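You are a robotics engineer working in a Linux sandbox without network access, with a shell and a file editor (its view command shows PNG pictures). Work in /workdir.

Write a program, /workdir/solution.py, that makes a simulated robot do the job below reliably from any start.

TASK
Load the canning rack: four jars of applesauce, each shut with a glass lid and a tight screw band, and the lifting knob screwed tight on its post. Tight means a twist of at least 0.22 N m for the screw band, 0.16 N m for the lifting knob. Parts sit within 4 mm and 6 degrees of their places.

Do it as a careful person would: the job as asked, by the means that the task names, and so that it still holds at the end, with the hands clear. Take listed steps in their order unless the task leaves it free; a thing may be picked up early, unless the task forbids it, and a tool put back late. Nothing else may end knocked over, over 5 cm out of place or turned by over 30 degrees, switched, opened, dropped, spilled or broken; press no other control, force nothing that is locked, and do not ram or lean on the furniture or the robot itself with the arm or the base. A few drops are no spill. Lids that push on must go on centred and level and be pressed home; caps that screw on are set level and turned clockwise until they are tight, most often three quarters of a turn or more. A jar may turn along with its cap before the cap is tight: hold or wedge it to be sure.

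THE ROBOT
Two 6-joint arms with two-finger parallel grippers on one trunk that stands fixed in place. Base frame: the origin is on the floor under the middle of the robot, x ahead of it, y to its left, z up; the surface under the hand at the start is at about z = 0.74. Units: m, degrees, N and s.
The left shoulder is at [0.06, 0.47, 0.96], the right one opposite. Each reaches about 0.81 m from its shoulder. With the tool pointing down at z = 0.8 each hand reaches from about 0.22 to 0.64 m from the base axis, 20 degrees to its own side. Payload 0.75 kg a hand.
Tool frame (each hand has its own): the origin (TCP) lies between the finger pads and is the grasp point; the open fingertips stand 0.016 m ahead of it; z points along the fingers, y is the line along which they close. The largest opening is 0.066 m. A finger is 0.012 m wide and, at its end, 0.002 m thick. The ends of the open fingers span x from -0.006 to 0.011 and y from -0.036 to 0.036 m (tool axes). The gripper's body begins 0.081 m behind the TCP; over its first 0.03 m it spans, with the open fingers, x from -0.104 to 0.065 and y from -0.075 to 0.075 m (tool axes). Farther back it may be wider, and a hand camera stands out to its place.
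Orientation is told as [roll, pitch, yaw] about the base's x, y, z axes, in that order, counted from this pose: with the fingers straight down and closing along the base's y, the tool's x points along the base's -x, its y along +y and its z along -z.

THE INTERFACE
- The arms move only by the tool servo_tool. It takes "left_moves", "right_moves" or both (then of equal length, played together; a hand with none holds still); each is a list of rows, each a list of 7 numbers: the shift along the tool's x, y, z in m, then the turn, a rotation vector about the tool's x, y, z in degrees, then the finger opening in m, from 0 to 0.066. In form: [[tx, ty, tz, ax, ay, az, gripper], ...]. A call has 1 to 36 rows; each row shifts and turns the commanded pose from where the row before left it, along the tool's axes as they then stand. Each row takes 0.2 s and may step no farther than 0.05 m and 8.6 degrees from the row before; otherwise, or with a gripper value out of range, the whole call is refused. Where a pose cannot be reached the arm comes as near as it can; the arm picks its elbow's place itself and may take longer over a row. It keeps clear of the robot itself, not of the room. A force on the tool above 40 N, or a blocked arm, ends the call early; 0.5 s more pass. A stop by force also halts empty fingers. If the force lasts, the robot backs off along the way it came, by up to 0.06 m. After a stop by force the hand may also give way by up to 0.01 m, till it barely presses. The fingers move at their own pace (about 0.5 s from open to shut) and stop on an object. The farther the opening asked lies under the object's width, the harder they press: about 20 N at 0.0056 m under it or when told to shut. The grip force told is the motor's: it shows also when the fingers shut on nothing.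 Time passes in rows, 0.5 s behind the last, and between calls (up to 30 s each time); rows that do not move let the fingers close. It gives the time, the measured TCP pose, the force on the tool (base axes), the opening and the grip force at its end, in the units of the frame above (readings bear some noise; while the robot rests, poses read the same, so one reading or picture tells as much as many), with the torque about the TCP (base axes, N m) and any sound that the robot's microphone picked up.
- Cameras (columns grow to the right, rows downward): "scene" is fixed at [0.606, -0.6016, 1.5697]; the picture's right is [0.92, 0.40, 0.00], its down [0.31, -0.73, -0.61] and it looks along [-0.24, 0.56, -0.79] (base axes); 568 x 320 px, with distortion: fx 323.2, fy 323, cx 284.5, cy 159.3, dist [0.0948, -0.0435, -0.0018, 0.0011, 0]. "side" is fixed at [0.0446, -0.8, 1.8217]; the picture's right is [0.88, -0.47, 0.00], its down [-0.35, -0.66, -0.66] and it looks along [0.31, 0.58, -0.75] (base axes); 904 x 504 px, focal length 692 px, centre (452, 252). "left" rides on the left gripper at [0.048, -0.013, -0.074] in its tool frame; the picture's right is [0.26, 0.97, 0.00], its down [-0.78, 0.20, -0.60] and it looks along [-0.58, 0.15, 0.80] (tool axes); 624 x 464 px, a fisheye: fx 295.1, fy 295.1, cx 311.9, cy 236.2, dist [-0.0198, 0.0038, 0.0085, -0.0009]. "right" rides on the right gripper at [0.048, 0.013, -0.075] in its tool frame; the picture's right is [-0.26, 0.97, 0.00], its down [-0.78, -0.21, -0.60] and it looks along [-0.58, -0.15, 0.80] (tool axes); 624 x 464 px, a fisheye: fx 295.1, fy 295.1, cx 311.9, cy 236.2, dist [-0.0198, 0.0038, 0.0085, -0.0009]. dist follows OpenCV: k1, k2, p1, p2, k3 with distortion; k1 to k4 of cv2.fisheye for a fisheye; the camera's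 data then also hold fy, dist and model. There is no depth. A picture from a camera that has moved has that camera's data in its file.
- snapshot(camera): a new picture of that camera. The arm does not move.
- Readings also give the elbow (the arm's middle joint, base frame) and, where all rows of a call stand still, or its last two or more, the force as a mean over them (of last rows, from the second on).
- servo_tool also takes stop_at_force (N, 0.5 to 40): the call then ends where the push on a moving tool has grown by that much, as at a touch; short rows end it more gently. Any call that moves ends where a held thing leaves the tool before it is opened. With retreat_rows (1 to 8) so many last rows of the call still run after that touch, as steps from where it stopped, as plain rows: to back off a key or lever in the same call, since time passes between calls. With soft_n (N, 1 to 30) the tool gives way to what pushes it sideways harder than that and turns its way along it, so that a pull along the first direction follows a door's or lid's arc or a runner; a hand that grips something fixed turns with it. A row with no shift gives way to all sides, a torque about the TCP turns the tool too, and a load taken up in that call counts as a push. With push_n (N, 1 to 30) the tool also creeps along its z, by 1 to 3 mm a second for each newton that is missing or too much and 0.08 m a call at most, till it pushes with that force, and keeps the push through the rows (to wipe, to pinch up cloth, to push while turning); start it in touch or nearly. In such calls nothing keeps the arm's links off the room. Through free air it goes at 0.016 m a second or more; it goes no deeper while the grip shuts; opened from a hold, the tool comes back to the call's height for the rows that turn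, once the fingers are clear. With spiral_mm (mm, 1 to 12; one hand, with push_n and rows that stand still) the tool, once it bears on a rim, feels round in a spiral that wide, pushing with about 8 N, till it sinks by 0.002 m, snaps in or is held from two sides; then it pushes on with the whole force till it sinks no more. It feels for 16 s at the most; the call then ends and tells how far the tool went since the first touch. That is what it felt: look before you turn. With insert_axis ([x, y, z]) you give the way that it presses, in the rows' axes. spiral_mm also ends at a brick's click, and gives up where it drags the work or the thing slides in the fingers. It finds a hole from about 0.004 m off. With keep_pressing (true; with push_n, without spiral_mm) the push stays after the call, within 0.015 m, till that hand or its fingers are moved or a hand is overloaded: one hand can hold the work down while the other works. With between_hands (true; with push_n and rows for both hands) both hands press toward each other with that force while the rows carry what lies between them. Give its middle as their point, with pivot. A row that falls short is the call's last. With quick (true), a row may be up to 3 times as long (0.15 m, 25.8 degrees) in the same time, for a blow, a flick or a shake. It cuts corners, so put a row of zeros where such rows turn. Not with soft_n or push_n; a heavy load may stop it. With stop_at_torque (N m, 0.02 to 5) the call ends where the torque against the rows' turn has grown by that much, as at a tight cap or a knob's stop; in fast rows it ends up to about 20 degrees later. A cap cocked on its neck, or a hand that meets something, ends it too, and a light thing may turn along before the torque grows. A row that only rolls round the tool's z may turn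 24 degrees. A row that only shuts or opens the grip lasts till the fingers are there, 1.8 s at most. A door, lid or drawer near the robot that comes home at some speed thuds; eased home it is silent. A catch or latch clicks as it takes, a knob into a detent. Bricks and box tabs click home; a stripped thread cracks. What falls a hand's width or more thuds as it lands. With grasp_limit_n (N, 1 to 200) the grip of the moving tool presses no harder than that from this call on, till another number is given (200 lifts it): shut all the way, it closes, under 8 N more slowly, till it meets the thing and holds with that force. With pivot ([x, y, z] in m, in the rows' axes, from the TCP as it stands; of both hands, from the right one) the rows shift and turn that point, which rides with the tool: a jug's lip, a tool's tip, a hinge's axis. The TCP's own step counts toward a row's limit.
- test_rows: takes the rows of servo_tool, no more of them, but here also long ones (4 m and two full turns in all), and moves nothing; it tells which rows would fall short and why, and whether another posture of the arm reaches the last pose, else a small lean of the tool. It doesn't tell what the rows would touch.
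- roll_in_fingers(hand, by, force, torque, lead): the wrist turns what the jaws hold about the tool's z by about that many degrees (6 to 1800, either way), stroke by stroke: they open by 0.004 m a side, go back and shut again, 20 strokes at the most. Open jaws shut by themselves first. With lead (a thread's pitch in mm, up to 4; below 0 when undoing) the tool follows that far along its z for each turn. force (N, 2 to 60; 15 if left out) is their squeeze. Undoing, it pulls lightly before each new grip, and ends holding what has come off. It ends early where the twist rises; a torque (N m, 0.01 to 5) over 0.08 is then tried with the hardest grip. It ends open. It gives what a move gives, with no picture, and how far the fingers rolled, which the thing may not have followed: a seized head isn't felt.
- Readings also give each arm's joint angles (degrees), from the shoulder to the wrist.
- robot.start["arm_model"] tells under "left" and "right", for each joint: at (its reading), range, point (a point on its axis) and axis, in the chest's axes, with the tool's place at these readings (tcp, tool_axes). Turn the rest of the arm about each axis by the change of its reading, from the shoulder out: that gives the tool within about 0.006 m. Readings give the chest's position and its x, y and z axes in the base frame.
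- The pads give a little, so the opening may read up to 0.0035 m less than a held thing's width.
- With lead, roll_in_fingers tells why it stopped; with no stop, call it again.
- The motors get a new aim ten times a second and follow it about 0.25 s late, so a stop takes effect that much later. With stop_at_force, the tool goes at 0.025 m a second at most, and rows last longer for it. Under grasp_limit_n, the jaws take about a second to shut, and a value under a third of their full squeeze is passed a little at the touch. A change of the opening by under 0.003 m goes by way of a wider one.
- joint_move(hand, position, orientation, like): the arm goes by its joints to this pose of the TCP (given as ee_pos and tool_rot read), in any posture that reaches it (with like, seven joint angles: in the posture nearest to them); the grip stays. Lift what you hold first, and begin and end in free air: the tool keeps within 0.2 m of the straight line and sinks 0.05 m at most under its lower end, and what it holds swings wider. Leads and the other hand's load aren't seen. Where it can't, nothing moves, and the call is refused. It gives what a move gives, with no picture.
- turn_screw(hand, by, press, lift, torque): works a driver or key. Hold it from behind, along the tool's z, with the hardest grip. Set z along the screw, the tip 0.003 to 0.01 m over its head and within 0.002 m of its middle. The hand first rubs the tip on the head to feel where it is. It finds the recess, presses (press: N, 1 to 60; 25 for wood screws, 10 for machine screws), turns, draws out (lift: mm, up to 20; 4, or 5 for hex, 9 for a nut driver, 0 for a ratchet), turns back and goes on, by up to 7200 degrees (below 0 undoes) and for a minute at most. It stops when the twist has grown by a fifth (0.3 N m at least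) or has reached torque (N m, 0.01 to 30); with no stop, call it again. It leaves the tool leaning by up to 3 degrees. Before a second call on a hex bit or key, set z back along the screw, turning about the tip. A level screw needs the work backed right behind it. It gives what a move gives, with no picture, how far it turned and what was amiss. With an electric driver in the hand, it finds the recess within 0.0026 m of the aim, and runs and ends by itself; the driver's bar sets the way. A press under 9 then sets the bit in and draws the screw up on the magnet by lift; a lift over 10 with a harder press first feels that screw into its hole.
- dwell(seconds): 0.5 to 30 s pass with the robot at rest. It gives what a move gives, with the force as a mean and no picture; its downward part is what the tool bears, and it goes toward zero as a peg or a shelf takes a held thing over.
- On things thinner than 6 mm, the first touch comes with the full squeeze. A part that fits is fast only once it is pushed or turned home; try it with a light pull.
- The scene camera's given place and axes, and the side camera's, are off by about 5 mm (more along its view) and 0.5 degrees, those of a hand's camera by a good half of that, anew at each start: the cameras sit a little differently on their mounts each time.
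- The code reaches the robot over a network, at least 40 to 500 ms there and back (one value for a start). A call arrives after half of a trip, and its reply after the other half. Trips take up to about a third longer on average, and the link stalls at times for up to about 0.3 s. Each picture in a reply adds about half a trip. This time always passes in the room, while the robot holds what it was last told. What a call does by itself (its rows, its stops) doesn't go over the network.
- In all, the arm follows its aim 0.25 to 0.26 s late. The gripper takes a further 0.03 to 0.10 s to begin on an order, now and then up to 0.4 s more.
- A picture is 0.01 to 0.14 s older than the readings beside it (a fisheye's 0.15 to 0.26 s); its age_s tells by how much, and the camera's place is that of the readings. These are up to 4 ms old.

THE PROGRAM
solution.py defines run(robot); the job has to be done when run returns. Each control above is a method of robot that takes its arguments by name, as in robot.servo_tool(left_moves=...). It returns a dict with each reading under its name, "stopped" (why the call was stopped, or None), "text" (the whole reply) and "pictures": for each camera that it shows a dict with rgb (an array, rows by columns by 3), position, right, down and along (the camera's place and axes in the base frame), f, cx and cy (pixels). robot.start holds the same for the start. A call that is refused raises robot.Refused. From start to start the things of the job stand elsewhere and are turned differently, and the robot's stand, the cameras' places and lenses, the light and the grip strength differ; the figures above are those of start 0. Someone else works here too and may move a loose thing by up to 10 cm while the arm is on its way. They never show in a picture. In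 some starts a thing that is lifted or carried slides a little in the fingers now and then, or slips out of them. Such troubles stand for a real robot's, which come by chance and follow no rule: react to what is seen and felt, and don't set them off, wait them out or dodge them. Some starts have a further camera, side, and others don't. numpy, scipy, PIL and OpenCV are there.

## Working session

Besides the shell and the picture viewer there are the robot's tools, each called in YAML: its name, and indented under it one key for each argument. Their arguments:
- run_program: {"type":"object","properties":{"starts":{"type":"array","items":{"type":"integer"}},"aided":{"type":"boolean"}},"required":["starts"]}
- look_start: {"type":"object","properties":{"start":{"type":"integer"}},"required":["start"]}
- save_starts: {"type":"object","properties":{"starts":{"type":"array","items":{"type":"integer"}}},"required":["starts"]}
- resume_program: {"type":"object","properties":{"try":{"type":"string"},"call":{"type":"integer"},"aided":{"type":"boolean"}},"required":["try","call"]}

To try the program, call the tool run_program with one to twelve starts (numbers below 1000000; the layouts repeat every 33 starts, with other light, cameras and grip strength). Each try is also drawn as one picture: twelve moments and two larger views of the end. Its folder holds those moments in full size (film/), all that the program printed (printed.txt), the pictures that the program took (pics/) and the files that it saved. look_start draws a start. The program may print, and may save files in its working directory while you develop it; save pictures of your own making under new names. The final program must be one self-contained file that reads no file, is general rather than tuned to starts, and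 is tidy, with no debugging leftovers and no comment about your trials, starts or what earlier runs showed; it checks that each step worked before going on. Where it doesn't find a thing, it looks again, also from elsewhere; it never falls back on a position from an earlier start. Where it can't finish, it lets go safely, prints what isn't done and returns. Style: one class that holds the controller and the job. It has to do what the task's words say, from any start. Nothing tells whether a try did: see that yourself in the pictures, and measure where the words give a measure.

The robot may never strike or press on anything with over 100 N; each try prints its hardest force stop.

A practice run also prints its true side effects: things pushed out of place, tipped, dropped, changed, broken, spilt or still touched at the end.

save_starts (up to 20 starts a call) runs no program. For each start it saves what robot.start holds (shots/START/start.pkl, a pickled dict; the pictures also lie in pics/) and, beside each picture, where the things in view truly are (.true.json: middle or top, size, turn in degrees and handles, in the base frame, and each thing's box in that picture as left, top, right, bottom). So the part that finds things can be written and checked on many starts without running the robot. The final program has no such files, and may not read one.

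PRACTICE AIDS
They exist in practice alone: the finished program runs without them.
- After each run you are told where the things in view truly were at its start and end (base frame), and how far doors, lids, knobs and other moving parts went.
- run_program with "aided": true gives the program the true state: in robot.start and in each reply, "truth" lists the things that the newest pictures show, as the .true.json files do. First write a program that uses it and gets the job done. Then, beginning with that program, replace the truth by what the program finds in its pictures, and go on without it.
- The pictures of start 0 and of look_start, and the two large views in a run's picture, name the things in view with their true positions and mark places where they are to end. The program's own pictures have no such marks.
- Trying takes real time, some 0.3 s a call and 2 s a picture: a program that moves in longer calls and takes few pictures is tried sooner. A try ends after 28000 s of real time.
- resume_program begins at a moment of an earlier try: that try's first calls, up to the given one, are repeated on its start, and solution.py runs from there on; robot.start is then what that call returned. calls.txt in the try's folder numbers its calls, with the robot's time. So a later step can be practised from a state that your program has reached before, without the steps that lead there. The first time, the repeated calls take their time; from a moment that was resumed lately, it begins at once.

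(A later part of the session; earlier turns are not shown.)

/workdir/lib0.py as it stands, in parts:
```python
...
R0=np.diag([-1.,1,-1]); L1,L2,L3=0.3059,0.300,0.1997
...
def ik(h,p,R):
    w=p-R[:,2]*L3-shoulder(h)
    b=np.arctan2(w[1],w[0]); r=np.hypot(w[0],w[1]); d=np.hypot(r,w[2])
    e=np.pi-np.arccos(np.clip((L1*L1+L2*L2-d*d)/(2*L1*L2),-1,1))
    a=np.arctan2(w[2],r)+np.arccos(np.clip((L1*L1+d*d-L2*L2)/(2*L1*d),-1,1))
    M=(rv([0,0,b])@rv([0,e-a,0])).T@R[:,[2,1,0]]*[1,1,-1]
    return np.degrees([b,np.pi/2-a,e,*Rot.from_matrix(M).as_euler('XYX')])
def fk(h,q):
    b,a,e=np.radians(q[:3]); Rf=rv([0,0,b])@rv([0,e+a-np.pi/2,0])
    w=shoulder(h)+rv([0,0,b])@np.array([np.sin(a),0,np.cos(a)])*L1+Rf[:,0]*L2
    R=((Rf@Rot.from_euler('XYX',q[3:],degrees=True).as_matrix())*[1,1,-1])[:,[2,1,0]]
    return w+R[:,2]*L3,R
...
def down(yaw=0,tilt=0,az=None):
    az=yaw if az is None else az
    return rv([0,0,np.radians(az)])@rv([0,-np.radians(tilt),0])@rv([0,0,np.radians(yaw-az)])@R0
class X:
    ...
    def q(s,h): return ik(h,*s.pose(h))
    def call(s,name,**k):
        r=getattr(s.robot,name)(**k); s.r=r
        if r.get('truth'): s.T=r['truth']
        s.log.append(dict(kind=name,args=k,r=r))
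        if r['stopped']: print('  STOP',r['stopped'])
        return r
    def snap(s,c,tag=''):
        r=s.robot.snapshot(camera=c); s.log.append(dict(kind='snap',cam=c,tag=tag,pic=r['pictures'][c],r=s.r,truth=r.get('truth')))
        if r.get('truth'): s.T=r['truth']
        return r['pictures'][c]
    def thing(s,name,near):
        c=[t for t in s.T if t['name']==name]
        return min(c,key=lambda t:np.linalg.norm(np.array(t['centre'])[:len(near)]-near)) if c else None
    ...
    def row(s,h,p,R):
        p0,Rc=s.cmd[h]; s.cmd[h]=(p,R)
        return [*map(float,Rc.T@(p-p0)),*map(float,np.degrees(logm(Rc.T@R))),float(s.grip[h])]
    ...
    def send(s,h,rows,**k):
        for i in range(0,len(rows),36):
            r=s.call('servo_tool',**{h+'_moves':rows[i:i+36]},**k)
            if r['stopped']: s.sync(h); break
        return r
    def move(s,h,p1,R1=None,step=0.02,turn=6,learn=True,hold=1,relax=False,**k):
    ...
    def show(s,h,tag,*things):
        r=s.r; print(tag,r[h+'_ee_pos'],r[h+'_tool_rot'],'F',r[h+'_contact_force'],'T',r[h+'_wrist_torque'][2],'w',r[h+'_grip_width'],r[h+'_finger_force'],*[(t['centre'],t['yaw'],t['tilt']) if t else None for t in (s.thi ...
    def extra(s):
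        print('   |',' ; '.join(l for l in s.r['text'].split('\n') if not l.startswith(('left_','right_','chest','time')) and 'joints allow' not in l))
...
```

resume_program:
  try: "runs/008_start27"
  call: 47
  aided: true

```text
start 27: the program ran to its end; ended at 137 s after 49 calls; force stops 0; side effects: can band is still touched; picture: runs/009_start27/film.png
truly, at the start (base frame, m): canning rack middle [0.498, 0.116, 0.798], turned -91.0 degrees; preserving jar middle [0.457, 0.274, 0.774], turned 108.0 degrees; glass lid middle [0.396, -0.154, 0.746], turned -106.0 degrees; preserving jar middle [0.321, 0.336, 0.774], turned 108.0 degrees; glass lid middle [0.299, 0.029, 0.746], turned 55.0 degrees; preserving jar middle [0.428, 0.365, 0.774], turned 24.0 degrees; glass lid middle [0.657, -0.254, 0.746], turned -9.0 degrees; preserving jar middle [0.574, 0.313, 0.774], turned 171.0 degrees; glass lid middle [0.39, -0.072, 0.754], turned 22.0 degrees; screw band middle [0.3, -0.209, 0.75], turned 83.0 degrees; screw band middle [0.296, 0.144, 0.75], turned 72.0 degrees; screw band middle [0.48, -0.17, 0.75], turned 95.0 degrees; screw band middle [0.616, -0.182, 0.75], turned 90.0 degrees; lifting knob middle [0.313, 0.227, 0.757], turned -158.0 degrees; gear head middle [0.398, -0.285, 0.766], turned -90.0 degrees; motor unit middle [0.508, -0.28, 0.8], turned -90.0 degrees
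truly, at the end (base frame, m): canning rack middle [0.499, 0.115, 0.798], turned -91.0 degrees; preserving jar middle [0.454, 0.163, 0.779], turned 92.0 degrees; glass lid middle [0.396, -0.154, 0.746], turned -106.0 degrees; preserving jar middle [0.321, 0.336, 0.774], turned 108.0 degrees; glass lid middle [0.454, 0.163, 0.815], turned 69.0 degrees; preserving jar middle [0.428, 0.365, 0.774], turned 24.0 degrees; glass lid middle [0.657, -0.254, 0.746], turned -9.0 degrees; preserving jar middle [0.574, 0.313, 0.774], turned 171.0 degrees; glass lid middle [0.39, -0.072, 0.754], turned 22.0 degrees; screw band middle [0.3, -0.209, 0.75], turned 83.0 degrees; screw band middle [0.454, 0.163, 0.818], turned 111.0 degrees; screw band middle [0.48, -0.17, 0.75], turned 95.0 degrees; screw band middle [0.616, -0.182, 0.75], turned 90.0 degrees; lifting knob middle [0.313, 0.227, 0.757], turned -158.0 degrees; lid board middle [0.458, -0.067, 0.744], turned 90.0 degrees; mashing paddle middle [0.355, -0.368, 0.757], turned 110.0 degrees
) ([0.453, 0.163, 0.779], 92.0, 0)
z0.83 [0.4593, 0.1628, 0.8321] [-0.1, -0.4, -44.9] F [1.8, -1.9, 3.4] T -0.07 w 0.0471 13.2 ([0.455, 0.162, 0.818], 69.0, 0) ([0.453, 0.163, 0.779], 92.0, 0)
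z0.826 [0.4588, 0.1627, 0.8286] [0.0, -0.2, -44.8] F [-3.2, 3.8, 7.1] T 0.02 w 0.0471 13.2 ([0.454, 0.162, 0.815], 69.0, 0) ([0.453, 0.163, 0.779], 92.0, 0)
z0.822 [0.4592, 0.1622, 0.8284] [0.1, -0.3, -44.9] F [-2.6, 3.2, 9.3] T 0.01 w 0.0471 13.3 ([0.454, 0.162, 0.815], 69.0, 0) ([0.453, 0.163, 0.779], 92.0, 0)
z0.818 [0.4598, 0.1615, 0.8262] [0.1, -1.0, -44.9] F [-0.7, 0.4, 14.4] T 0.02 w 0.0471 13.6 ([0.455, 0.162, 0.815], 69.0, 0) ([0.454, 0.163, 0.779], 92.0, 0)
open [0.4603, 0.1611, 0.8278] [0.0, 0.1, -44.9] F [-7.4, 5.4, -0.5] T 0.04 w 0.0622 0.1 ([0.454, 0.162, 0.814], 69.0, 0) ([0.453, 0.163, 0.779], 92.0, 0)
up [0.4603, 0.1614, 0.8878] [0.0, 0.0, -44.8] F [-0.4, 0.5, -4.5] T -0.04 w 0.0622 0.0 ([0.454, 0.162, 0.814], 69.0, 0) ([0.453, 0.163, 0.779], 92.0, 0)
pre [0.3, 0.1445, 0.7615] [-0.2, 0.0, -49.9] F [4.6, -5.6, -4.3] T -0.01 w 0.0658 0.0 ([0.296, 0.144, 0.75], 72.0, 0)
shut [0.3007, 0.1447, 0.7616] [-0.2, -0.2, -49.9] F [4.3, -5.4, 0.3] T 0.01 w 0.0553 19.6 ([0.296, 0.143, 0.751], 71.0, 1)
lift [0.2993, 0.1455, 0.898] [-0.1, 0.3, -49.9] F [-0.5, 0.5, -5.3] T -0.01 w 0.0549 20.2 ([0.295, 0.143, 0.887], 71.0, 1)
over [0.4526, 0.1631, 0.86] [-0.1, 0.1, -10.1] F [-0.7, 0.3, -3.9] T 0.02 w 0.0549 20.0 ([0.447, 0.159, 0.85], 111.0, 0) ([0.453, 0.163, 0.779], 92.0, 0)
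[np.float64(2.3), np.float64(0.9), np.float64(1.9), np.float64(3.4)]
over [0.456, 0.1679, 0.8429] [0.2, 0.6, -10.1] F [-1.0, -0.4, 1.3] T 0.0 w 0.0549 20.1 ([0.451, 0.165, 0.832], 111.0, 0) ([0.453, 0.163, 0.779], 92.0, 0)
z0.839 [0.4585, 0.167, 0.8388] [-0.2, 0.1, -10.1] F [-0.4, -1.3, 2.0] T 0.04 w 0.0549 20.2 ([0.453, 0.164, 0.828], 111.0, 0) ([0.453, 0.163, 0.779], 92.0, 0)
z0.835 [0.4588, 0.167, 0.8341] [-0.1, 0.2, -10.1] F [-0.3, 0.6, 2.8] T 0.01 w 0.0549 20.1 ([0.453, 0.164, 0.824], 111.0, 0) ([0.453, 0.163, 0.779], 92.0, 0)
z0.831 [0.4591, 0.166, 0.8307] [-0.2, -0.1, -10.1] F [1.8, -1.1, 2.5] T 0.0 w 0.0549 19.5 ([0.454, 0.163, 0.82], 111.0, 1) ([0.453, 0.163, 0.779], 92.0, 0)
z0.827 [0.459, 0.166, 0.8286] [-0.1, -0.1, -10.1] F [-0.4, 1.0, 10.3] T 0.0 w 0.0549 19.7 ([0.454, 0.163, 0.818], 111.0, 0) ([0.453, 0.163, 0.779], 92.0, 0)
z0.823 [0.4597, 0.1657, 0.8283] [-0.1, -0.3, -10.1] F [-1.4, 0.6, 13.7] T 0.01 w 0.055 20.0 ([0.454, 0.163, 0.818], 111.0, 0) ([0.454, 0.163, 0.779], 92.0, 0)
```

```bash
cd /workdir; tail -1 runs/009_start27/calls.txt
cat > exp3.py <<'E'
def main(x):
    h='left'; J='preserving jar'; Ld='glass lid'; B='screw band'
    x.snap('side')
    z=[0,0,0,0,0,0,0]
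    x.call('servo_tool',left_moves=[[0,0,-0.005,0,0,0,0]]); x.show(h,'ease',B,J); x.extra()
    for k in range(4):
        for i in range(5):
            x.call('servo_tool',left_moves=[[0,0,0.00015,0,0,10,0]]*3); x.show(h,f's{k}',B,J); 
            if len(x.r['text'].split('\n'))>22: x.extra()
        x.call('servo_tool',left_moves=[[0,0,0,0,0,0,0.066]]*3+[[0,0,0,0,0,-15,0.066]]*10+[z]*3); x.show(h,'regrip',B,J,'canning rack')
    print(x.r['text'])
E
cat lib0.py exp3.py > solution.py
```

```text
96 136.7 s snapshot
```

resume_program:
  try: "runs/009_start27"
  call: 96
  aided: true

```text
start 27: the program ran to its end; ended at 184 s after 26 calls; force stops 0; side effects: can band is still touched; picture: runs/010_start27/film.png
truly, at the start (base frame, m): canning rack middle [0.498, 0.116, 0.798], turned -91.0 degrees; preserving jar middle [0.457, 0.274, 0.774], turned 108.0 degrees; glass lid middle [0.396, -0.154, 0.746], turned -106.0 degrees; preserving jar middle [0.321, 0.336, 0.774], turned 108.0 degrees; glass lid middle [0.299, 0.029, 0.746], turned 55.0 degrees; preserving jar middle [0.428, 0.365, 0.774], turned 24.0 degrees; glass lid middle [0.657, -0.254, 0.746], turned -9.0 degrees; preserving jar middle [0.574, 0.313, 0.774], turned 171.0 degrees; glass lid middle [0.39, -0.072, 0.754], turned 22.0 degrees; screw band middle [0.3, -0.209, 0.75], turned 83.0 degrees; screw band middle [0.296, 0.144, 0.75], turned 72.0 degrees; screw band middle [0.48, -0.17, 0.75], turned 95.0 degrees; screw band middle [0.616, -0.182, 0.75], turned 90.0 degrees; lifting knob middle [0.313, 0.227, 0.757], turned -158.0 degrees; gear head middle [0.398, -0.285, 0.766], turned -90.0 degrees; motor unit middle [0.508, -0.28, 0.8], turned -90.0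 degrees
truly, at the end (base frame, m): canning rack middle [0.503, 0.114, 0.798], turned -92.0 degrees; preserving jar middle [0.458, 0.163, 0.779], turned 160.0 degrees; glass lid middle [0.396, -0.154, 0.746], turned -106.0 degrees; preserving jar middle [0.321, 0.336, 0.774], turned 108.0 degrees; glass lid middle [0.458, 0.164, 0.814], turned 137.0 degrees; preserving jar middle [0.428, 0.365, 0.774], turned 24.0 degrees; glass lid middle [0.657, -0.254, 0.746], turned -9.0 degrees; preserving jar middle [0.574, 0.313, 0.774], turned 171.0 degrees; glass lid middle [0.39, -0.072, 0.754], turned 22.0 degrees; screw band middle [0.3, -0.209, 0.75], turned 83.0 degrees; screw band middle [0.458, 0.163, 0.815], turned -127.0 degrees; screw band middle [0.48, -0.17, 0.75], turned 95.0 degrees; screw band middle [0.616, -0.182, 0.75], turned 90.0 degrees; lifting knob middle [0.313, 0.227, 0.757], turned -158.0 degrees; lid board middle [0.458, -0.067, 0.744], turned 90.0 degrees; mashing paddle middle [0.355, -0.368, 0.757], turned 110.0 degrees
[0.458, 0.162, 0.779], -20.0, 1)
s2 [0.4585, 0.1672, 0.8211] [-0.1, 0.1, -99.3] F [-5.4, 4.5, 0.8] T 0.04 w 0.0551 19.1 ([0.457, 0.162, 0.816], 83.0, 2) ([0.458, 0.162, 0.78], -35.0, 2)
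s2 [0.4591, 0.1673, 0.8207] [0.0, 0.1, -129.3] F [1.5, -0.8, 4.2] T 0.05 w 0.055 19.6 ([0.457, 0.162, 0.816], 54.0, 1) ([0.458, 0.162, 0.78], -55.0, 1)
s2 [0.4587, 0.1674, 0.8205] [-0.1, -0.1, -159.4] F [-0.6, 1.1, 0.4] T 0.01 w 0.055 19.9 ([0.456, 0.163, 0.816], 23.0, 1) ([0.457, 0.163, 0.779], -83.0, 1)
regrip [0.4584, 0.1678, 0.8196] [0.1, 0.1, -9.8] F [-1.9, 1.4, 3.7] T -0.01 w 0.055 19.8 ([0.457, 0.164, 0.815], 23.0, 0) ([0.457, 0.163, 0.779], -84.0, 0) ([0.503, 0.114, 0.798], -92.0, 0)
s3 [0.4579, 0.1667, 0.8195] [-0.1, 0.0, -39.1] F [0.1, 0.6, 5.6] T 0.06 w 0.055 19.6 ([0.457, 0.162, 0.815], -6.0, 1) ([0.457, 0.162, 0.779], -103.0, 1)
s3 [0.4577, 0.1665, 0.8196] [-0.1, 0.0, -69.3] F [-1.8, 0.1, 4.0] T 0.09 w 0.055 20.6 ([0.457, 0.162, 0.816], -36.0, 1) ([0.457, 0.162, 0.779], -119.0, 1)
s3 [0.4574, 0.1669, 0.8195] [-0.2, 0.1, -99.5] F [-5.3, 3.6, 0.5] T 0.04 w 0.055 19.9 ([0.456, 0.162, 0.816], -67.0, 1) ([0.457, 0.162, 0.779], -147.0, 1)
s3 [0.4578, 0.1669, 0.8192] [-0.2, 0.0, -129.5] F [-4.7, 3.0, 2.0] T 0.02 w 0.055 19.7 ([0.457, 0.162, 0.815], -97.0, 1) ([0.457, 0.162, 0.779], -171.0, 1)
s3 [0.4594, 0.1671, 0.8188] [0.0, 0.2, -159.3] F [-0.8, 1.5, 3.4] T 0.03 w 0.055 20.1 ([0.458, 0.162, 0.815], -127.0, 0) ([0.458, 0.163, 0.779], 161.0, 0)
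regrip [0.4591, 0.1675, 0.818] [0.1, -0.1, -10.1] F [-0.8, 0.2, 3.6] T 0.0 w 0.056 20.0 ([0.458, 0.163, 0.815], -127.0, 0) ([0.458, 0.163, 0.779], 160.0, 0) ([0.503, 0.114, 0.798], -92.0, 0)
time: 183.6
left_ee_pos: [0.4591, 0.1675, 0.818]
left_tool_rot: [0.1, -0.1, -10.1]
left_contact_force: [-0.8, 0.2, 3.6]
left_mean force: [-0.27, 0.18, 3.7]
left_wrist_torque: [0.11, -0.11, 0.0]
left_grip_width: 0.056
left_finger_force: 20.0
left_joint angles: [37.2, 38.8, 0.0, 78.7, -0.1, 62.4, 27.1]
left_elbow: [0.2452, 0.3293, 1.1552]
right_ee_pos: [0.2983, -0.3511, 1.0015]
right_tool_rot: [-0.2, -0.6, -0.1]
right_contact_force: [0.3, -0.2, -0.2]
right_mean force: [0.26, 0.22, 0.21]
right_wrist_torque: [0.04, 0.0, -0.02]
right_grip_width: 0.066
right_finger_force: 0.0
right_joint angles: [26.8, -16.5, 0.0, 118.8, -0.4, 77.4, 27.0]
right_elbow: [0.0378, -0.4816, 1.2665]
left joints allow a turn about the tool's z of: [200.0, -140.0]
chest position: [-0.0001, 0.0, 0.96]
chest axes: [[1.0, 0.0, 0.0001], [0.0, 1.0, 0.0], [-0.0001, 0.0, 1.0]]
```

```bash
cd /workdir; head -30 runs/010_start27/printed.txt | sed 's/\[0.4[0-9]*, 0.1[0-9]*, /[/g' | cut -c1-200
```

```text
ease [0.8282] [0.0, -0.3, -10.0] F [-3.5, 2.9, 6.5] T 0.01 w 0.0552 19.6 ([0.818], 111.0, 0) ([0.779], 92.0, 0)
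   | 
s0 [0.8274] [-0.3, -0.5, -39.3] F [1.4, -0.5, 7.7] T 0.03 w 0.0552 20.1 ([0.818], 82.0, 0) ([0.779], 90.0, 0)
s0 [0.827] [-0.2, -0.5, -69.1] F [-1.9, -1.5, 5.5] T 0.1 w 0.055 20.2 ([0.818], 52.0, 1) ([0.779], 90.0, 1)
s0 [0.8264] [-0.2, -0.3, -99.3] F [-0.6, -2.7, 9.3] T 0.07 w 0.055 20.5 ([0.817], 21.0, 0) ([0.779], 89.0, 0)
s0 [0.8258] [-0.1, -0.4, -129.3] F [-1.2, -1.1, 8.4] T 0.09 w 0.0551 20.3 ([0.817], -9.0, 0) ([0.779], 87.0, 0)
s0 [0.8257] [0.0, -0.2, -159.5] F [-2.1, 0.5, 7.6] T 0.1 w 0.055 20.4 ([0.817], -39.0, 1) ([0.779], 86.0, 1)
regrip [0.8227] [0.1, 0.2, -10.0] F [2.0, -2.4, 6.0] T 0.03 w 0.0556 20.4 ([0.817], -39.0, 0) ([0.779], 87.0, 0) ([0.503, 0.114, 0.798], -92.0, 0)
s1 [0.8227] [-0.1, 0.2, -39.3] F [-0.7, 1.3, 3.8] T 0.05 w 0.0556 19.6 ([0.817], -68.0, 1) ([0.779], 86.0, 1)
s1 [0.8225] [-0.1, 0.2, -69.2] F [-4.4, 4.2, 1.8] T 0.04 w 0.0556 19.8 ([0.817], -98.0, 1) ([0.78], 85.0, 1)
s1 [0.8223] [-0.2, 0.2, -99.0] F [-4.5, 4.2, 1.3] T 0.09 w 0.0556 20.1 ([0.816], -128.0, 1) ([0.78], 76.0, 1)
s1 [0.8222] [-0.2, 0.1, -129.2] F [-4.8, 3.9, 0.9] T 0.05 w 0.0556 20.0 ([0.816], -159.0, 1) ([0.78], 55.0, 1)
s1 [0.8216] [0.3, 0.1, -159.5] F [3.1, -1.7, 4.5] T 0.04 w 0.0556 20.2 ([0.816], 171.0, 1) ([0.779], 35.0, 1)
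regrip [0.8212] [0.1, 0.3, -9.8] F [-3.5, 1.7, 1.2] T 0.04 w 0.0552 20.7 ([0.816], 172.0, 0) ([0.779], 36.0, 0) ([0.503, 0.114, 0.798], -92.0, 0)
s2 [0.8211] [0.0, 0.1, -39.1] F [-2.9, 3.4, 3.2] T 0.02 w 0.0551 19.9 ([0.816], 143.0, 1) ([0.779], 7.0, 1)
s2 [0.8212] [-0.1, 0.2, -69.3] F [-2.4, 0.9, 3.7] T 0.08 w 0.0551 19.4 ([0.816], 113.0, 1) ([0.779], -20.0, 1)
s2 [0.8211] [-0.1, 0.1, -99.3] F [-5.4, 4.5, 0.8] T 0.04 w 0.0551 19.1 ([0.816], 83.0, 2) ([0.78], -35.0, 2)
s2 [0.8207] [0.0, 0.1, -129.3] F [1.5, -0.8, 4.2] T 0.05 w 0.055 19.6 ([0.816], 54.0, 1) ([0.78], -55.0, 1)
s2 [0.8205] [-0.1, -0.1, -159.4] F [-0.6, 1.1, 0.4] T 0.01 w 0.055 19.9 ([0.816], 23.0, 1) ([0.779], -83.0, 1)
regrip [0.8196] [0.1, 0.1, -9.8] F [-1.9, 1.4, 3.7] T -0.01 w 0.055 19.8 ([0.815], 23.0, 0) ([0.779], -84.0, 0) ([0.503, 0.114, 0.798], -92.0, 0)
s3 [0.8195] [-0.1, 0.0, -39.1] F [0.1, 0.6, 5.6] T 0.06 w 0.055 19.6 ([0.815], -6.0, 1) ([0.779], -103.0, 1)
s3 [0.8196] [-0.1, 0.0, -69.3] F [-1.8, 0.1, 4.0] T 0.09 w 0.055 20.6 ([0.816], -36.0, 1) ([0.779], -119.0, 1)
s3 [0.8195] [-0.2, 0.1, -99.5] F [-5.3, 3.6, 0.5] T 0.04 w 0.055 19.9 ([0.816], -67.0, 1) ([0.779], -147.0, 1)
s3 [0.8192] [-0.2, 0.0, -129.5] F [-4.7, 3.0, 2.0] T 0.02 w 0.055 19.7 ([0.815], -97.0, 1) ([0.779], -171.0, 1)
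s3 [0.8188] [0.0, 0.2, -159.3] F [-0.8, 1.5, 3.4] T 0.03 w 0.055 20.1 ([0.815], -127.0, 0) ([0.779], 161.0, 0)
regrip [0.818] [0.1, -0.1, -10.1] F [-0.8, 0.2, 3.6] T 0.0 w 0.056 20.0 ([0.815], -127.0, 0) ([0.779], 160.0, 0) ([0.503, 0.114, 0.798], -92.0, 0)
time: 183.6
left_ee_pos: [0.818]
left_tool_rot: [0.1, -0.1, -10.1]
left_contact_force: [-0.8, 0.2, 3.6]
```

```bash
cd /workdir
cat > exp3.py <<'E'
def main(x):
    h='left'; J='preserving jar'; Ld='glass lid'; B='screw band'
    x.snap('side')
    z=[0,0,0,0,0,0,0]
    def sh(tag):
        r=x.r; b=x.thing(B,[.455,.16]); j=x.thing(J,[.455,.16]); k=x.thing('canning rack',[.5,.1])
        print(tag,r['left_ee_pos'][2],r['left_tool_rot'],r['left_contact_force'],'T',r['left_wrist_torque'][2],'b',b['centre'][2],b['yaw'],b['tilt'],'j',j['yaw'],'rel',(j['yaw']-b['yaw'])%360,k['centre'][:2],k['yaw'])
    for k,P in enumerate((15,20,25,30,30)):
        x.call('servo_tool',left_moves=[z]*5,push_n=P,grasp_limit_n=40); sh('push'); 
        if k==0: x.extra()
        for i in range(5):
            x.call('servo_tool',left_moves=[[0,0,0.0,0,0,10,0]]*3,push_n=P); sh(f'P{P}')
        if k==0: x.extra()
        x.call('servo_tool',left_moves=[z]*8,push_n=2); sh('ease')
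        x.call('servo_tool',left_moves=[[0,0,0,0,0,0,0.066]]*3+[[0,0,0,0,0,-15,0.066]]*10+[z]*3); sh('regrip')
E
cat lib0.py exp3.py > solution.py
```

```text
(no output)
```

resume_program:
  try: "runs/009_start27"
  call: 96
  aided: true

```text
start 27: the program ran to its end; ended at 215 s after 41 calls; force stops 2, the hardest at 45 N; side effects: none; picture: runs/011_start27/film.png
truly, at the start (base frame, m): canning rack middle [0.498, 0.116, 0.798], turned -91.0 degrees; preserving jar middle [0.457, 0.274, 0.774], turned 108.0 degrees; glass lid middle [0.396, -0.154, 0.746], turned -106.0 degrees; preserving jar middle [0.321, 0.336, 0.774], turned 108.0 degrees; glass lid middle [0.299, 0.029, 0.746], turned 55.0 degrees; preserving jar middle [0.428, 0.365, 0.774], turned 24.0 degrees; glass lid middle [0.657, -0.254, 0.746], turned -9.0 degrees; preserving jar middle [0.574, 0.313, 0.774], turned 171.0 degrees; glass lid middle [0.39, -0.072, 0.754], turned 22.0 degrees; screw band middle [0.3, -0.209, 0.75], turned 83.0 degrees; screw band middle [0.296, 0.144, 0.75], turned 72.0 degrees; screw band middle [0.48, -0.17, 0.75], turned 95.0 degrees; screw band middle [0.616, -0.182, 0.75], turned 90.0 degrees; lifting knob middle [0.313, 0.227, 0.757], turned -158.0 degrees; gear head middle [0.398, -0.285, 0.766], turned -90.0 degrees; motor unit middle [0.508, -0.28, 0.8], turned -90.0 degrees
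truly, at the end (base frame, m): canning rack middle [0.44, 0.263, 0.798], turned -35.0 degrees; preserving jar middle [0.374, 0.252, 0.779], turned 174.0 degrees; glass lid middle [0.396, -0.154, 0.746], turned -106.0 degrees; preserving jar middle [0.321, 0.336, 0.774], turned 108.0 degrees; glass lid middle [0.373, 0.253, 0.814], turned 151.0 degrees; preserving jar middle [0.417, 0.391, 0.774], turned 19.0 degrees; glass lid middle [0.657, -0.254, 0.746], turned -9.0 degrees; preserving jar middle [0.599, 0.342, 0.774], turned 171.0 degrees; glass lid middle [0.39, -0.072, 0.754], turned 22.0 degrees; screw band middle [0.3, -0.209, 0.75], turned 83.0 degrees; screw band middle [0.374, 0.252, 0.816], turned -15.0 degrees; screw band middle [0.48, -0.17, 0.75], turned 95.0 degrees; screw band middle [0.616, -0.182, 0.75], turned 90.0 degrees; lifting knob middle [0.313, 0.227, 0.757], turned -158.0 degrees; lid board middle [0.458, -0.067, 0.744], turned 90.0 degrees; mashing paddle middle [0.355, -0.368, 0.757], turned 110.0 degrees
0.19 b 0.817 52.0 0 j 156.0 rel 104.0 [0.509, 0.109] -94.0
P25 0.7801 [1.9, 1.5, -158.4] [-6.1, 4.8, 22.9] T 0.27 b 0.817 25.0 0 j 130.0 rel 105.0 [0.509, 0.109] -94.0
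ease 0.7803 [0.8, 0.8, -159.9] [3.7, -2.7, 4.1] T -0.05 b 0.817 25.0 0 j 129.0 rel 104.0 [0.506, 0.11] -94.0
regrip 0.7803 [0.1, -0.5, -9.9] [3.1, -0.4, 5.7] T -0.05 b 0.817 140.0 0 j -116.0 rel 104.0 [0.454, 0.233] 22.0
push 0.7757 [-0.9, -1.9, -10.2] [-6.1, 7.6, 23.2] T -0.2 b 0.817 141.0 0 j -115.0 rel 104.0 [0.454, 0.232] 23.0
P30 0.7686 [-0.7, -3.1, -38.8] [-6.2, -4.1, 22.4] T 0.29 b 0.817 116.0 0 j -117.0 rel 127.0 [0.454, 0.232] 23.0
P30 0.7645 [1.0, -3.0, -68.3] [-14.4, 0.4, 29.0] T 0.58 b 0.816 87.0 0 j -119.0 rel 154.0 [0.468, 0.239] 22.0
P30 0.7623 [2.7, -2.4, -97.4] [-16.1, 4.8, 31.1] T 0.63 b 0.817 59.0 3 j -135.0 rel 166.0 [0.508, 0.238] 5.0
  STOP stopped in row 2 (left hand): the force on the tool passed its limit at 40 N (the readings are from after the stop); the commanded pose is now the measured one
P30 0.7622 [3.0, -2.2, -102.0] [1.1, -1.5, 3.5] T 0.0 b 0.817 62.0 1 j -133.0 rel 165.0 [0.51, 0.237] 5.0
P30 0.7621 [4.8, -0.8, -129.8] [-13.3, 10.0, 16.5] T 0.47 b 0.818 37.0 3 j -158.0 rel 165.0 [0.545, 0.215] -10.0
ease 0.762 [4.3, -0.7, -131.5] [-1.1, 0.8, 4.7] T 0.1 b 0.818 35.0 4 j -159.0 rel 166.0 [0.545, 0.215] -10.0
regrip 0.7654 [-4.5, -2.8, 16.8] [8.1, -3.0, 7.9] T -0.38 b 0.818 0.0 6 j -175.0 rel 185.0 [0.478, 0.245] -26.0
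push 0.7605 [-6.0, -3.9, 16.9] [-3.3, 5.6, 24.2] T -0.27 b 0.818 -4.0 5 j -177.0 rel 187.0 [0.471, 0.245] -27.0
P30 0.7572 [-4.2, -6.3, -11.2] [-12.9, 9.5, 30.6] T 0.0 b 0.816 -7.0 0 j -178.0 rel 189.0 [0.471, 0.245] -27.0
  STOP stopped in row 3 (left hand): the force on the tool passed its limit at 45 N (the readings are from after the stop); the commanded pose is now the measured one
P30 0.7572 [-1.8, -7.6, -33.3] [3.4, -2.5, -0.9] T -0.02 b 0.816 -7.0 0 j -177.0 rel 190.0 [0.472, 0.246] -27.0
P30 0.7572 [2.5, -8.1, -62.9] [-17.0, 14.2, 18.7] T 0.06 b 0.816 -7.0 0 j -177.0 rel 190.0 [0.472, 0.246] -27.0
P30 0.7568 [6.9, -6.5, -92.9] [-17.9, 13.7, 28.1] T 0.08 b 0.816 -7.0 0 j -177.0 rel 190.0 [0.472, 0.246] -27.0
P30 0.7562 [9.6, -2.3, -122.7] [-20.6, 13.3, 28.7] T 0.17 b 0.816 -7.0 0 j -177.0 rel 190.0 [0.472, 0.246] -27.0
ease 0.7558 [9.1, -2.1, -123.7] [4.2, -5.6, 5.8] T -0.06 b 0.816 -7.0 0 j -177.0 rel 190.0 [0.472, 0.246] -27.0
regrip 0.7564 [-8.6, -2.7, 27.5] [0.2, 1.9, 4.3] T 0.01 b 0.816 -15.0 0 j 174.0 rel 189.0 [0.44, 0.263] -35.0
```

```bash
cd /workdir; head -18 runs/011_start27/printed.txt | cut -c1-300
```

```text
push 0.8274 [-0.2, -0.6, -10.0] [-2.6, 1.0, 14.3] T 0.05 b 0.818 111.0 0 j 92.0 rel 341.0 [0.499, 0.115] -91.0
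   | 
P15 0.8255 [-0.3, -1.1, -39.3] [-6.8, 3.0, 13.4] T 0.03 b 0.818 81.0 0 j 91.0 rel 10.0 [0.499, 0.115] -91.0
P15 0.8236 [0.2, -1.1, -69.0] [-6.1, -0.1, 16.5] T 0.15 b 0.818 51.0 0 j 91.0 rel 40.0 [0.499, 0.115] -91.0
P15 0.8172 [0.2, -0.7, -99.5] [-4.0, -0.6, 10.8] T 0.1 b 0.817 21.0 0 j 90.0 rel 69.0 [0.5, 0.115] -91.0
P15 0.8146 [0.7, -0.4, -129.1] [-5.2, 1.7, 16.5] T 0.2 b 0.817 -8.0 0 j 71.0 rel 79.0 [0.503, 0.113] -92.0
P15 0.814 [0.6, 0.2, -159.1] [-3.8, 2.0, 13.1] T 0.21 b 0.817 -39.0 0 j 41.0 rel 80.0 [0.506, 0.112] -93.0
   | 
ease 0.8137 [0.1, 0.0, -160.1] [-4.4, 1.2, 3.1] T 0.03 b 0.817 -40.0 0 j 40.0 rel 80.0 [0.506, 0.112] -93.0
regrip 0.813 [0.1, 0.0, -9.8] [-6.7, 3.5, 2.0] T -0.01 b 0.817 -40.0 0 j 40.0 rel 80.0 [0.506, 0.112] -93.0
push 0.8123 [-0.3, -1.0, -9.7] [-10.9, 6.7, 22.8] T 0.08 b 0.817 -40.0 0 j 40.0 rel 80.0 [0.507, 0.111] -93.0
P20 0.8115 [0.2, -1.5, -38.9] [-5.4, 5.6, 16.8] T 0.16 b 0.817 -70.0 0 j 15.0 rel 85.0 [0.509, 0.109] -94.0
P20 0.8101 [1.4, -1.8, -68.8] [-1.5, 3.1, 20.4] T 0.19 b 0.817 -105.0 0 j -6.0 rel 99.0 [0.509, 0.109] -94.0
P20 0.8095 [2.2, -1.1, -98.5] [-1.5, 1.1, 19.1] T 0.17 b 0.817 -137.0 0 j -34.0 rel 103.0 [0.509, 0.109] -94.0
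P20 0.809 [2.6, 0.1, -128.6] [-1.9, 2.2, 21.3] T 0.22 b 0.817 -168.0 0 j -63.0 rel 105.0 [0.509, 0.109] -94.0
P20 0.8064 [2.2, 1.3, -158.7] [-0.5, 1.0, 20.6] T 0.17 b 0.817 163.0 0 j -92.0 rel 105.0 [0.509, 0.109] -94.0
ease 0.8062 [1.0, 0.6, -159.4] [2.0, -1.5, 3.1] T 0.06 b 0.817 163.0 0 j -92.0 rel 105.0 [0.507, 0.111] -93.0
regrip 0.8037 [0.0, -0.2, -10.0] [-2.1, 0.0, 3.9] T -0.09 b 0.817 163.0 0 j -92.0 rel 105.0 [0.507, 0.111] -93.0
```

```bash
cd /workdir
cat > an2.py <<'E'
from lib0 import *
L=pickle.load(open('runs/008_start27/log.pkl','rb'))+pickle.load(open('runs/009_start27/log.pkl','rb'))
h='left'; prev=None;n=0
for l in L:
    if l['kind']=='goto': print('goto',[float(e) for e in l['es']]); n+=1
    if n>5: break
    if l['kind']!='servo_tool' or 'left_moves' not in l['args']: continue
    r=l['r']; p=np.array(r[h+'_ee_pos']); R=Rot.from_euler('xyz',r[h+'_tool_rot'],degrees=True).as_matrix()@R0; q=ik(h,p,R)
    if prev is not None: print(len(l['args']['left_moves']),p,np.round(q-prev,2),r[h+'_contact_force'])
    prev=q
E
python3 an2.py
```

```text
2 [0.4549 0.2736 0.869 ] [-0.33  0.01  0.03  0.06  0.76 -0.06] [5.5, -2.9, -3.1]
2 [0.458  0.274  0.8687] [ 0.25  0.05 -0.03 -0.05 -0.73 -0.13] [7.1, -3.3, -0.6]
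2 [0.4558 0.2751 0.8687] [ 0.03 -0.12  0.19 -0.07  0.43  0.37] [6.1, -3.0, -1.0]
goto [1.8, 2.4, 1.6, 2.1]
5 [0.4567 0.273  0.8369] [-0.31  2.92  2.06  0.3  -5.69 -0.46] [2.2, -0.4, 2.4]
2 [0.4566 0.2738 0.8349] [ 0.21  0.31 -0.09 -0.34  0.1   0.4 ] [-7.6, 3.9, 1.2]
goto [2.2, 0.5]
8 [0.4586 0.2753 0.7925] [ 0.29  4.78  1.29 -0.03 -6.27  0.22] [1.6, -1.7, 3.8]
2 [0.4559 0.2746 0.7913] [-0.48  0.12  0.06  0.69  0.38 -0.82] [-1.0, 0.1, 0.7]
2 [0.4563 0.2745 0.7908] [ 0.2   0.03  0.07 -0.53 -0.27  0.53] [4.8, -2.0, -2.4]
2 [0.4568 0.2747 0.7908] [ 0.1  -0.05  0.09 -0.15 -0.23 -0.1 ] [-0.4, 0.4, -3.6]
goto [2.1, 1.4, 1.5, 1.4]
2 [0.4574 0.2746 0.7917] [-0.02 -0.08 -0.08  0.12  0.05 -0.4 ] [0.5, -0.1, 0.1]
7 [0.4558 0.2731 0.8568] [-0.27 -6.92 -2.68  0.02  9.9   0.11] [-0.9, -0.2, -7.4]
9 [0.4523 0.1642 0.8625] [-11.4    9.09 -17.09  -0.23   7.82   3.88] [-7.6, 5.8, -2.0]
2 [0.4524 0.1633 0.8599] [-0.22  0.09  0.37  0.39 -0.81 -0.37] [1.0, -1.2, 1.8]
goto [2.6, 0.8]
5 [0.4528 0.1677 0.8293] [ 0.61  2.43  2.   -0.49 -3.97  0.82] [1.1, -0.8, 1.2]
goto [0.9]
5 [0.453  0.1697 0.8199] [-0.04  0.63  0.84  0.67 -1.56 -0.65] [1.6, -2.0, 0.5]
6 [0.4523 0.1685 0.8093] [-0.07  1.01  0.41 -0.24 -1.49 -0.06] [0.5, -0.4, 1.8]
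5 [0.4528 0.1684 0.8005] [ 0.06  1.03 -0.02 -0.1  -0.9   0.01] [-2.4, 1.9, 1.4]
6 [0.4542 0.1672 0.797 ] [ 0.1   0.33  0.14 -0.32 -1.04  0.37] [-1.1, 1.2, 13.2]
7 [0.4559 0.1662 0.7958] [-0.22 -0.    0.28  0.72 -1.06 -0.4 ] [-4.6, 4.8, 20.4]
2 [0.4538 0.1677 0.7815] [-0.07  1.72 -0.13  0.17 -0.49  0.04] [1.0, -0.5, 6.7]
7 [0.4547 0.1677 0.8518] [ 0.14 -6.55 -2.92 -0.27  9.49  0.23] [-0.5, -0.1, -4.7]
6 [0.4528 0.1679 0.8996] [ 0.15 -3.49 -3.57 -0.71  7.35  0.29] [-0.5, 0.5, -4.0]
14 [0.298  0.0306 0.9027] [-24.23   0.42  -1.35   0.61   0.58  -9.3 ] [-3.4, 7.5, -0.6]
9 [0.299  0.0273 0.7998] [  0.04   8.76   5.41  -0.32 -14.28   0.15] [1.2, -2.4, 1.9]
2 [0.2996 0.0295 0.7992] [0.14 0.02 0.1  0.1  0.29 0.09] [3.9, -6.1, -2.5]
2 [0.2981 0.0303 0.7997] [-0.14 -0.05 -0.01  0.1   0.46 -0.19] [2.8, -3.8, -3.5]
2 [0.2989 0.0286 0.7998] [ 0.02  0.01 -0.04 -0.1  -0.47  0.07] [3.5, -6.5, -1.6]
goto [1.7, 1.1, 1.6, 0.5]
```

```bash
cd /workdir; cat > exp4.py <<'E'
def main(x):
    for h,p in (('right',[0.38,-0.08,0.9]),('left',[0.4,0.25,0.9])):
        x.move(h,np.array(p)+[0,0,0.04],down()); x.move(h,p,down())
        qc=ik(h,*x.cmd[h]); out=[]
        for j,st in ((0,.1),(4,.15),(3,.15),(2,.25),(5,.2)):
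            q0=x.q(h); o=[]
            for s in [1]*6+[-1]*8+[1]*2+[3,-3,3,-3,2,-2]:
                qc[j]+=s*st; x.send(h,[x.row(h,*fk(h,qc)),[0,0,0,0,0,0,.066]]); o.append(x.q(h)-q0)
            o=np.array(o); print(h,'J',j+1,st,np.round(o[:,j],2).tolist(),'others',np.round(np.ptp(o,axis=0),2))
        x.move(h,[0.3,0.4*np.sign(p[1]),1.0],down())
E
cat lib0.py exp4.py > solution.py
```

```text
(no output)
```

run_program:
  starts: [1]
  aided: true

```text
start 1: the program ran to its end; ended at 239 s after 226 calls; force stops 0; side effects: none; picture: runs/012_start1/film.png
truly, at the start (base frame, m): canning rack middle [0.534, -0.001, 0.798], turned -90.0 degrees; preserving jar middle [0.525, 0.194, 0.774], turned 85.0 degrees; glass lid middle [0.355, -0.405, 0.746], turned -174.0 degrees; preserving jar middle [0.368, -0.01, 0.774], turned 177.0 degrees; glass lid middle [0.333, -0.218, 0.754], turned -96.0 degrees; preserving jar middle [0.437, 0.19, 0.774], turned -146.0 degrees; glass lid middle [0.501, -0.212, 0.754], turned 82.0 degrees; preserving jar middle [0.681, 0.195, 0.774], turned -171.0 degrees; glass lid middle [0.568, -0.212, 0.754], turned -111.0 degrees; screw band middle [0.345, -0.315, 0.75], turned 112.0 degrees; screw band middle [0.45, -0.357, 0.75], turned 31.0 degrees; screw band middle [0.668, -0.357, 0.75], turned 165.0 degrees; screw band middle [0.562, -0.323, 0.75], turned 160.0 degrees; lifting knob middle [0.349, 0.069, 0.757], turned 164.0 degrees; lid board middle [0.463, -0.207, 0.744], turned 82.0 degrees; gear head middle [0.448, -0.435, 0.766], turned -90.0 degrees
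truly, at the end (base frame, m): canning rack middle [0.534, -0.001, 0.798], turned -90.0 degrees; preserving jar middle [0.525, 0.194, 0.774], turned 85.0 degrees; glass lid middle [0.355, -0.405, 0.746], turned -174.0 degrees; preserving jar middle [0.368, -0.01, 0.774], turned 177.0 degrees; glass lid middle [0.333, -0.218, 0.754], turned -96.0 degrees; preserving jar middle [0.437, 0.19, 0.774], turned -146.0 degrees; glass lid middle [0.501, -0.212, 0.754], turned 82.0 degrees; preserving jar middle [0.681, 0.195, 0.774], turned -171.0 degrees; glass lid middle [0.568, -0.212, 0.754], turned -111.0 degrees; screw band middle [0.345, -0.315, 0.75], turned 112.0 degrees; screw band middle [0.45, -0.357, 0.75], turned 31.0 degrees; screw band middle [0.668, -0.357, 0.75], turned 165.0 degrees; screw band middle [0.562, -0.323, 0.75], turned 160.0 degrees; lifting knob middle [0.349, 0.069, 0.757], turned 164.0 degrees; gear head middle [0.448, -0.435, 0.766], turned -90.0 degrees; mashing paddle middle [0.405, -0.518, 0.757], turned 110.0 degrees
right J 1 0.1 [0.06, 0.1, 0.15, 0.18, 0.12, 0.16, 0.18, 0.18, 0.18, 0.13, 0.08, 0.07, 0.0, -0.0, -0.02, -0.0, 0.11, 0.11, 0.12, 0.12, 0.09, 0.1] others [0.2  0.36 0.64 0.3  0.6  0.75]
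right J 5 0.15 [-0.04, 0.15, 0.66, 0.68, 0.77, 0.74, 0.71, 0.7, 0.79, 0.79, 0.36, 0.44, 0.45, 0.29, 0.28, 0.26, 0.24, 0.22, 0.19, 0.17, 0.28, 0.29] others [0.09 0.28 0.32 0.17 0.84 0.43]
right J 4 0.15 [0.0, -0.0, 0.36, 0.37, 0.37, 0.59, 0.73, 0.81, 0.37, 0.3, 0.3, 0.3, -0.06, -0.06, -0.06, -0.06, 0.22, 0.22, 0.28, 0.28, 0.21, 0.21] others [0.19 0.15 0.27 0.87 0.57 0.37]
right J 3 0.25 [0.09, 0.07, 0.11, 0.89, 1.19, 1.21, 1.3, 1.19, 1.03, 0.44, 0.44, 0.41, 0.12, -0.22, -0.29, -0.36, 0.15, 0.07, 0.62, 0.25, 0.15, 0.11] others [0.21 0.14 1.66 0.36 0.57 0.31]
right J 6 0.2 [-0.03, 0.29, 0.29, 0.4, 0.4, 0.8, 0.8, 0.8, 0.69, 0.3, 0.2, 0.19, -0.1, -0.21, -0.31, -0.3, 0.22, 0.22, 0.22, 0.22, 0.22, 0.22] others [0.08 0.12 0.31 0.15 0.21 1.11]
left J 1 0.1 [0.0, 0.15, 0.14, 0.16, 0.33, 0.49, 0.5, 0.5, 0.37, 0.32, 0.23, 0.2, 0.19, 0.18, 0.17, 0.16, 0.19, 0.09, 0.1, 0.07, 0.07, 0.07] others [0.49 0.25 0.61 0.22 0.61 0.58]
left J 5 0.15 [0.13, 0.2, 0.23, 0.31, 0.32, 0.56, 0.56, 0.73, 0.57, 0.61, 0.04, 0.01, -0.0, 0.03, 0.03, 0.04, 0.18, 0.0, 0.02, 0.04, 0.15, 0.25] others [0.09 0.14 0.26 0.28 0.73 0.34]
left J 4 0.15 [0.22, 0.22, 0.22, 0.46, 0.62, 0.62, 0.62, 0.62, 0.62, 0.62, 0.56, 0.06, 0.03, 0.03, 0.03, 0.03, 0.43, 0.43, 0.59, 0.52, 0.52, 0.52] others [0.18 0.16 0.16 0.6  0.28 0.34]
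left J 3 0.25 [0.05, 0.44, 0.49, 0.85, 1.19, 1.26, 1.29, 1.07, 1.07, 0.74, 0.58, 0.41, 0.12, -0.21, -0.24, -0.22, 0.24, 0.27, 0.56, 0.34, 0.37, 0.18] others [0.08 0.1  1.52 0.28 0.46 0.29]
left J 6 0.2 [0.09, 0.03, 0.42, 0.43, 0.91, 1.01, 1.01, 1.02, 0.71, 0.7, 0.56, 0.57, 0.47, -0.22, -0.22, -0.14, 0.35, 0.36, 0.27, 0.26, 0.26, 0.26] others [0.11 0.06 0.15 0.16 0.35 1.24]
```

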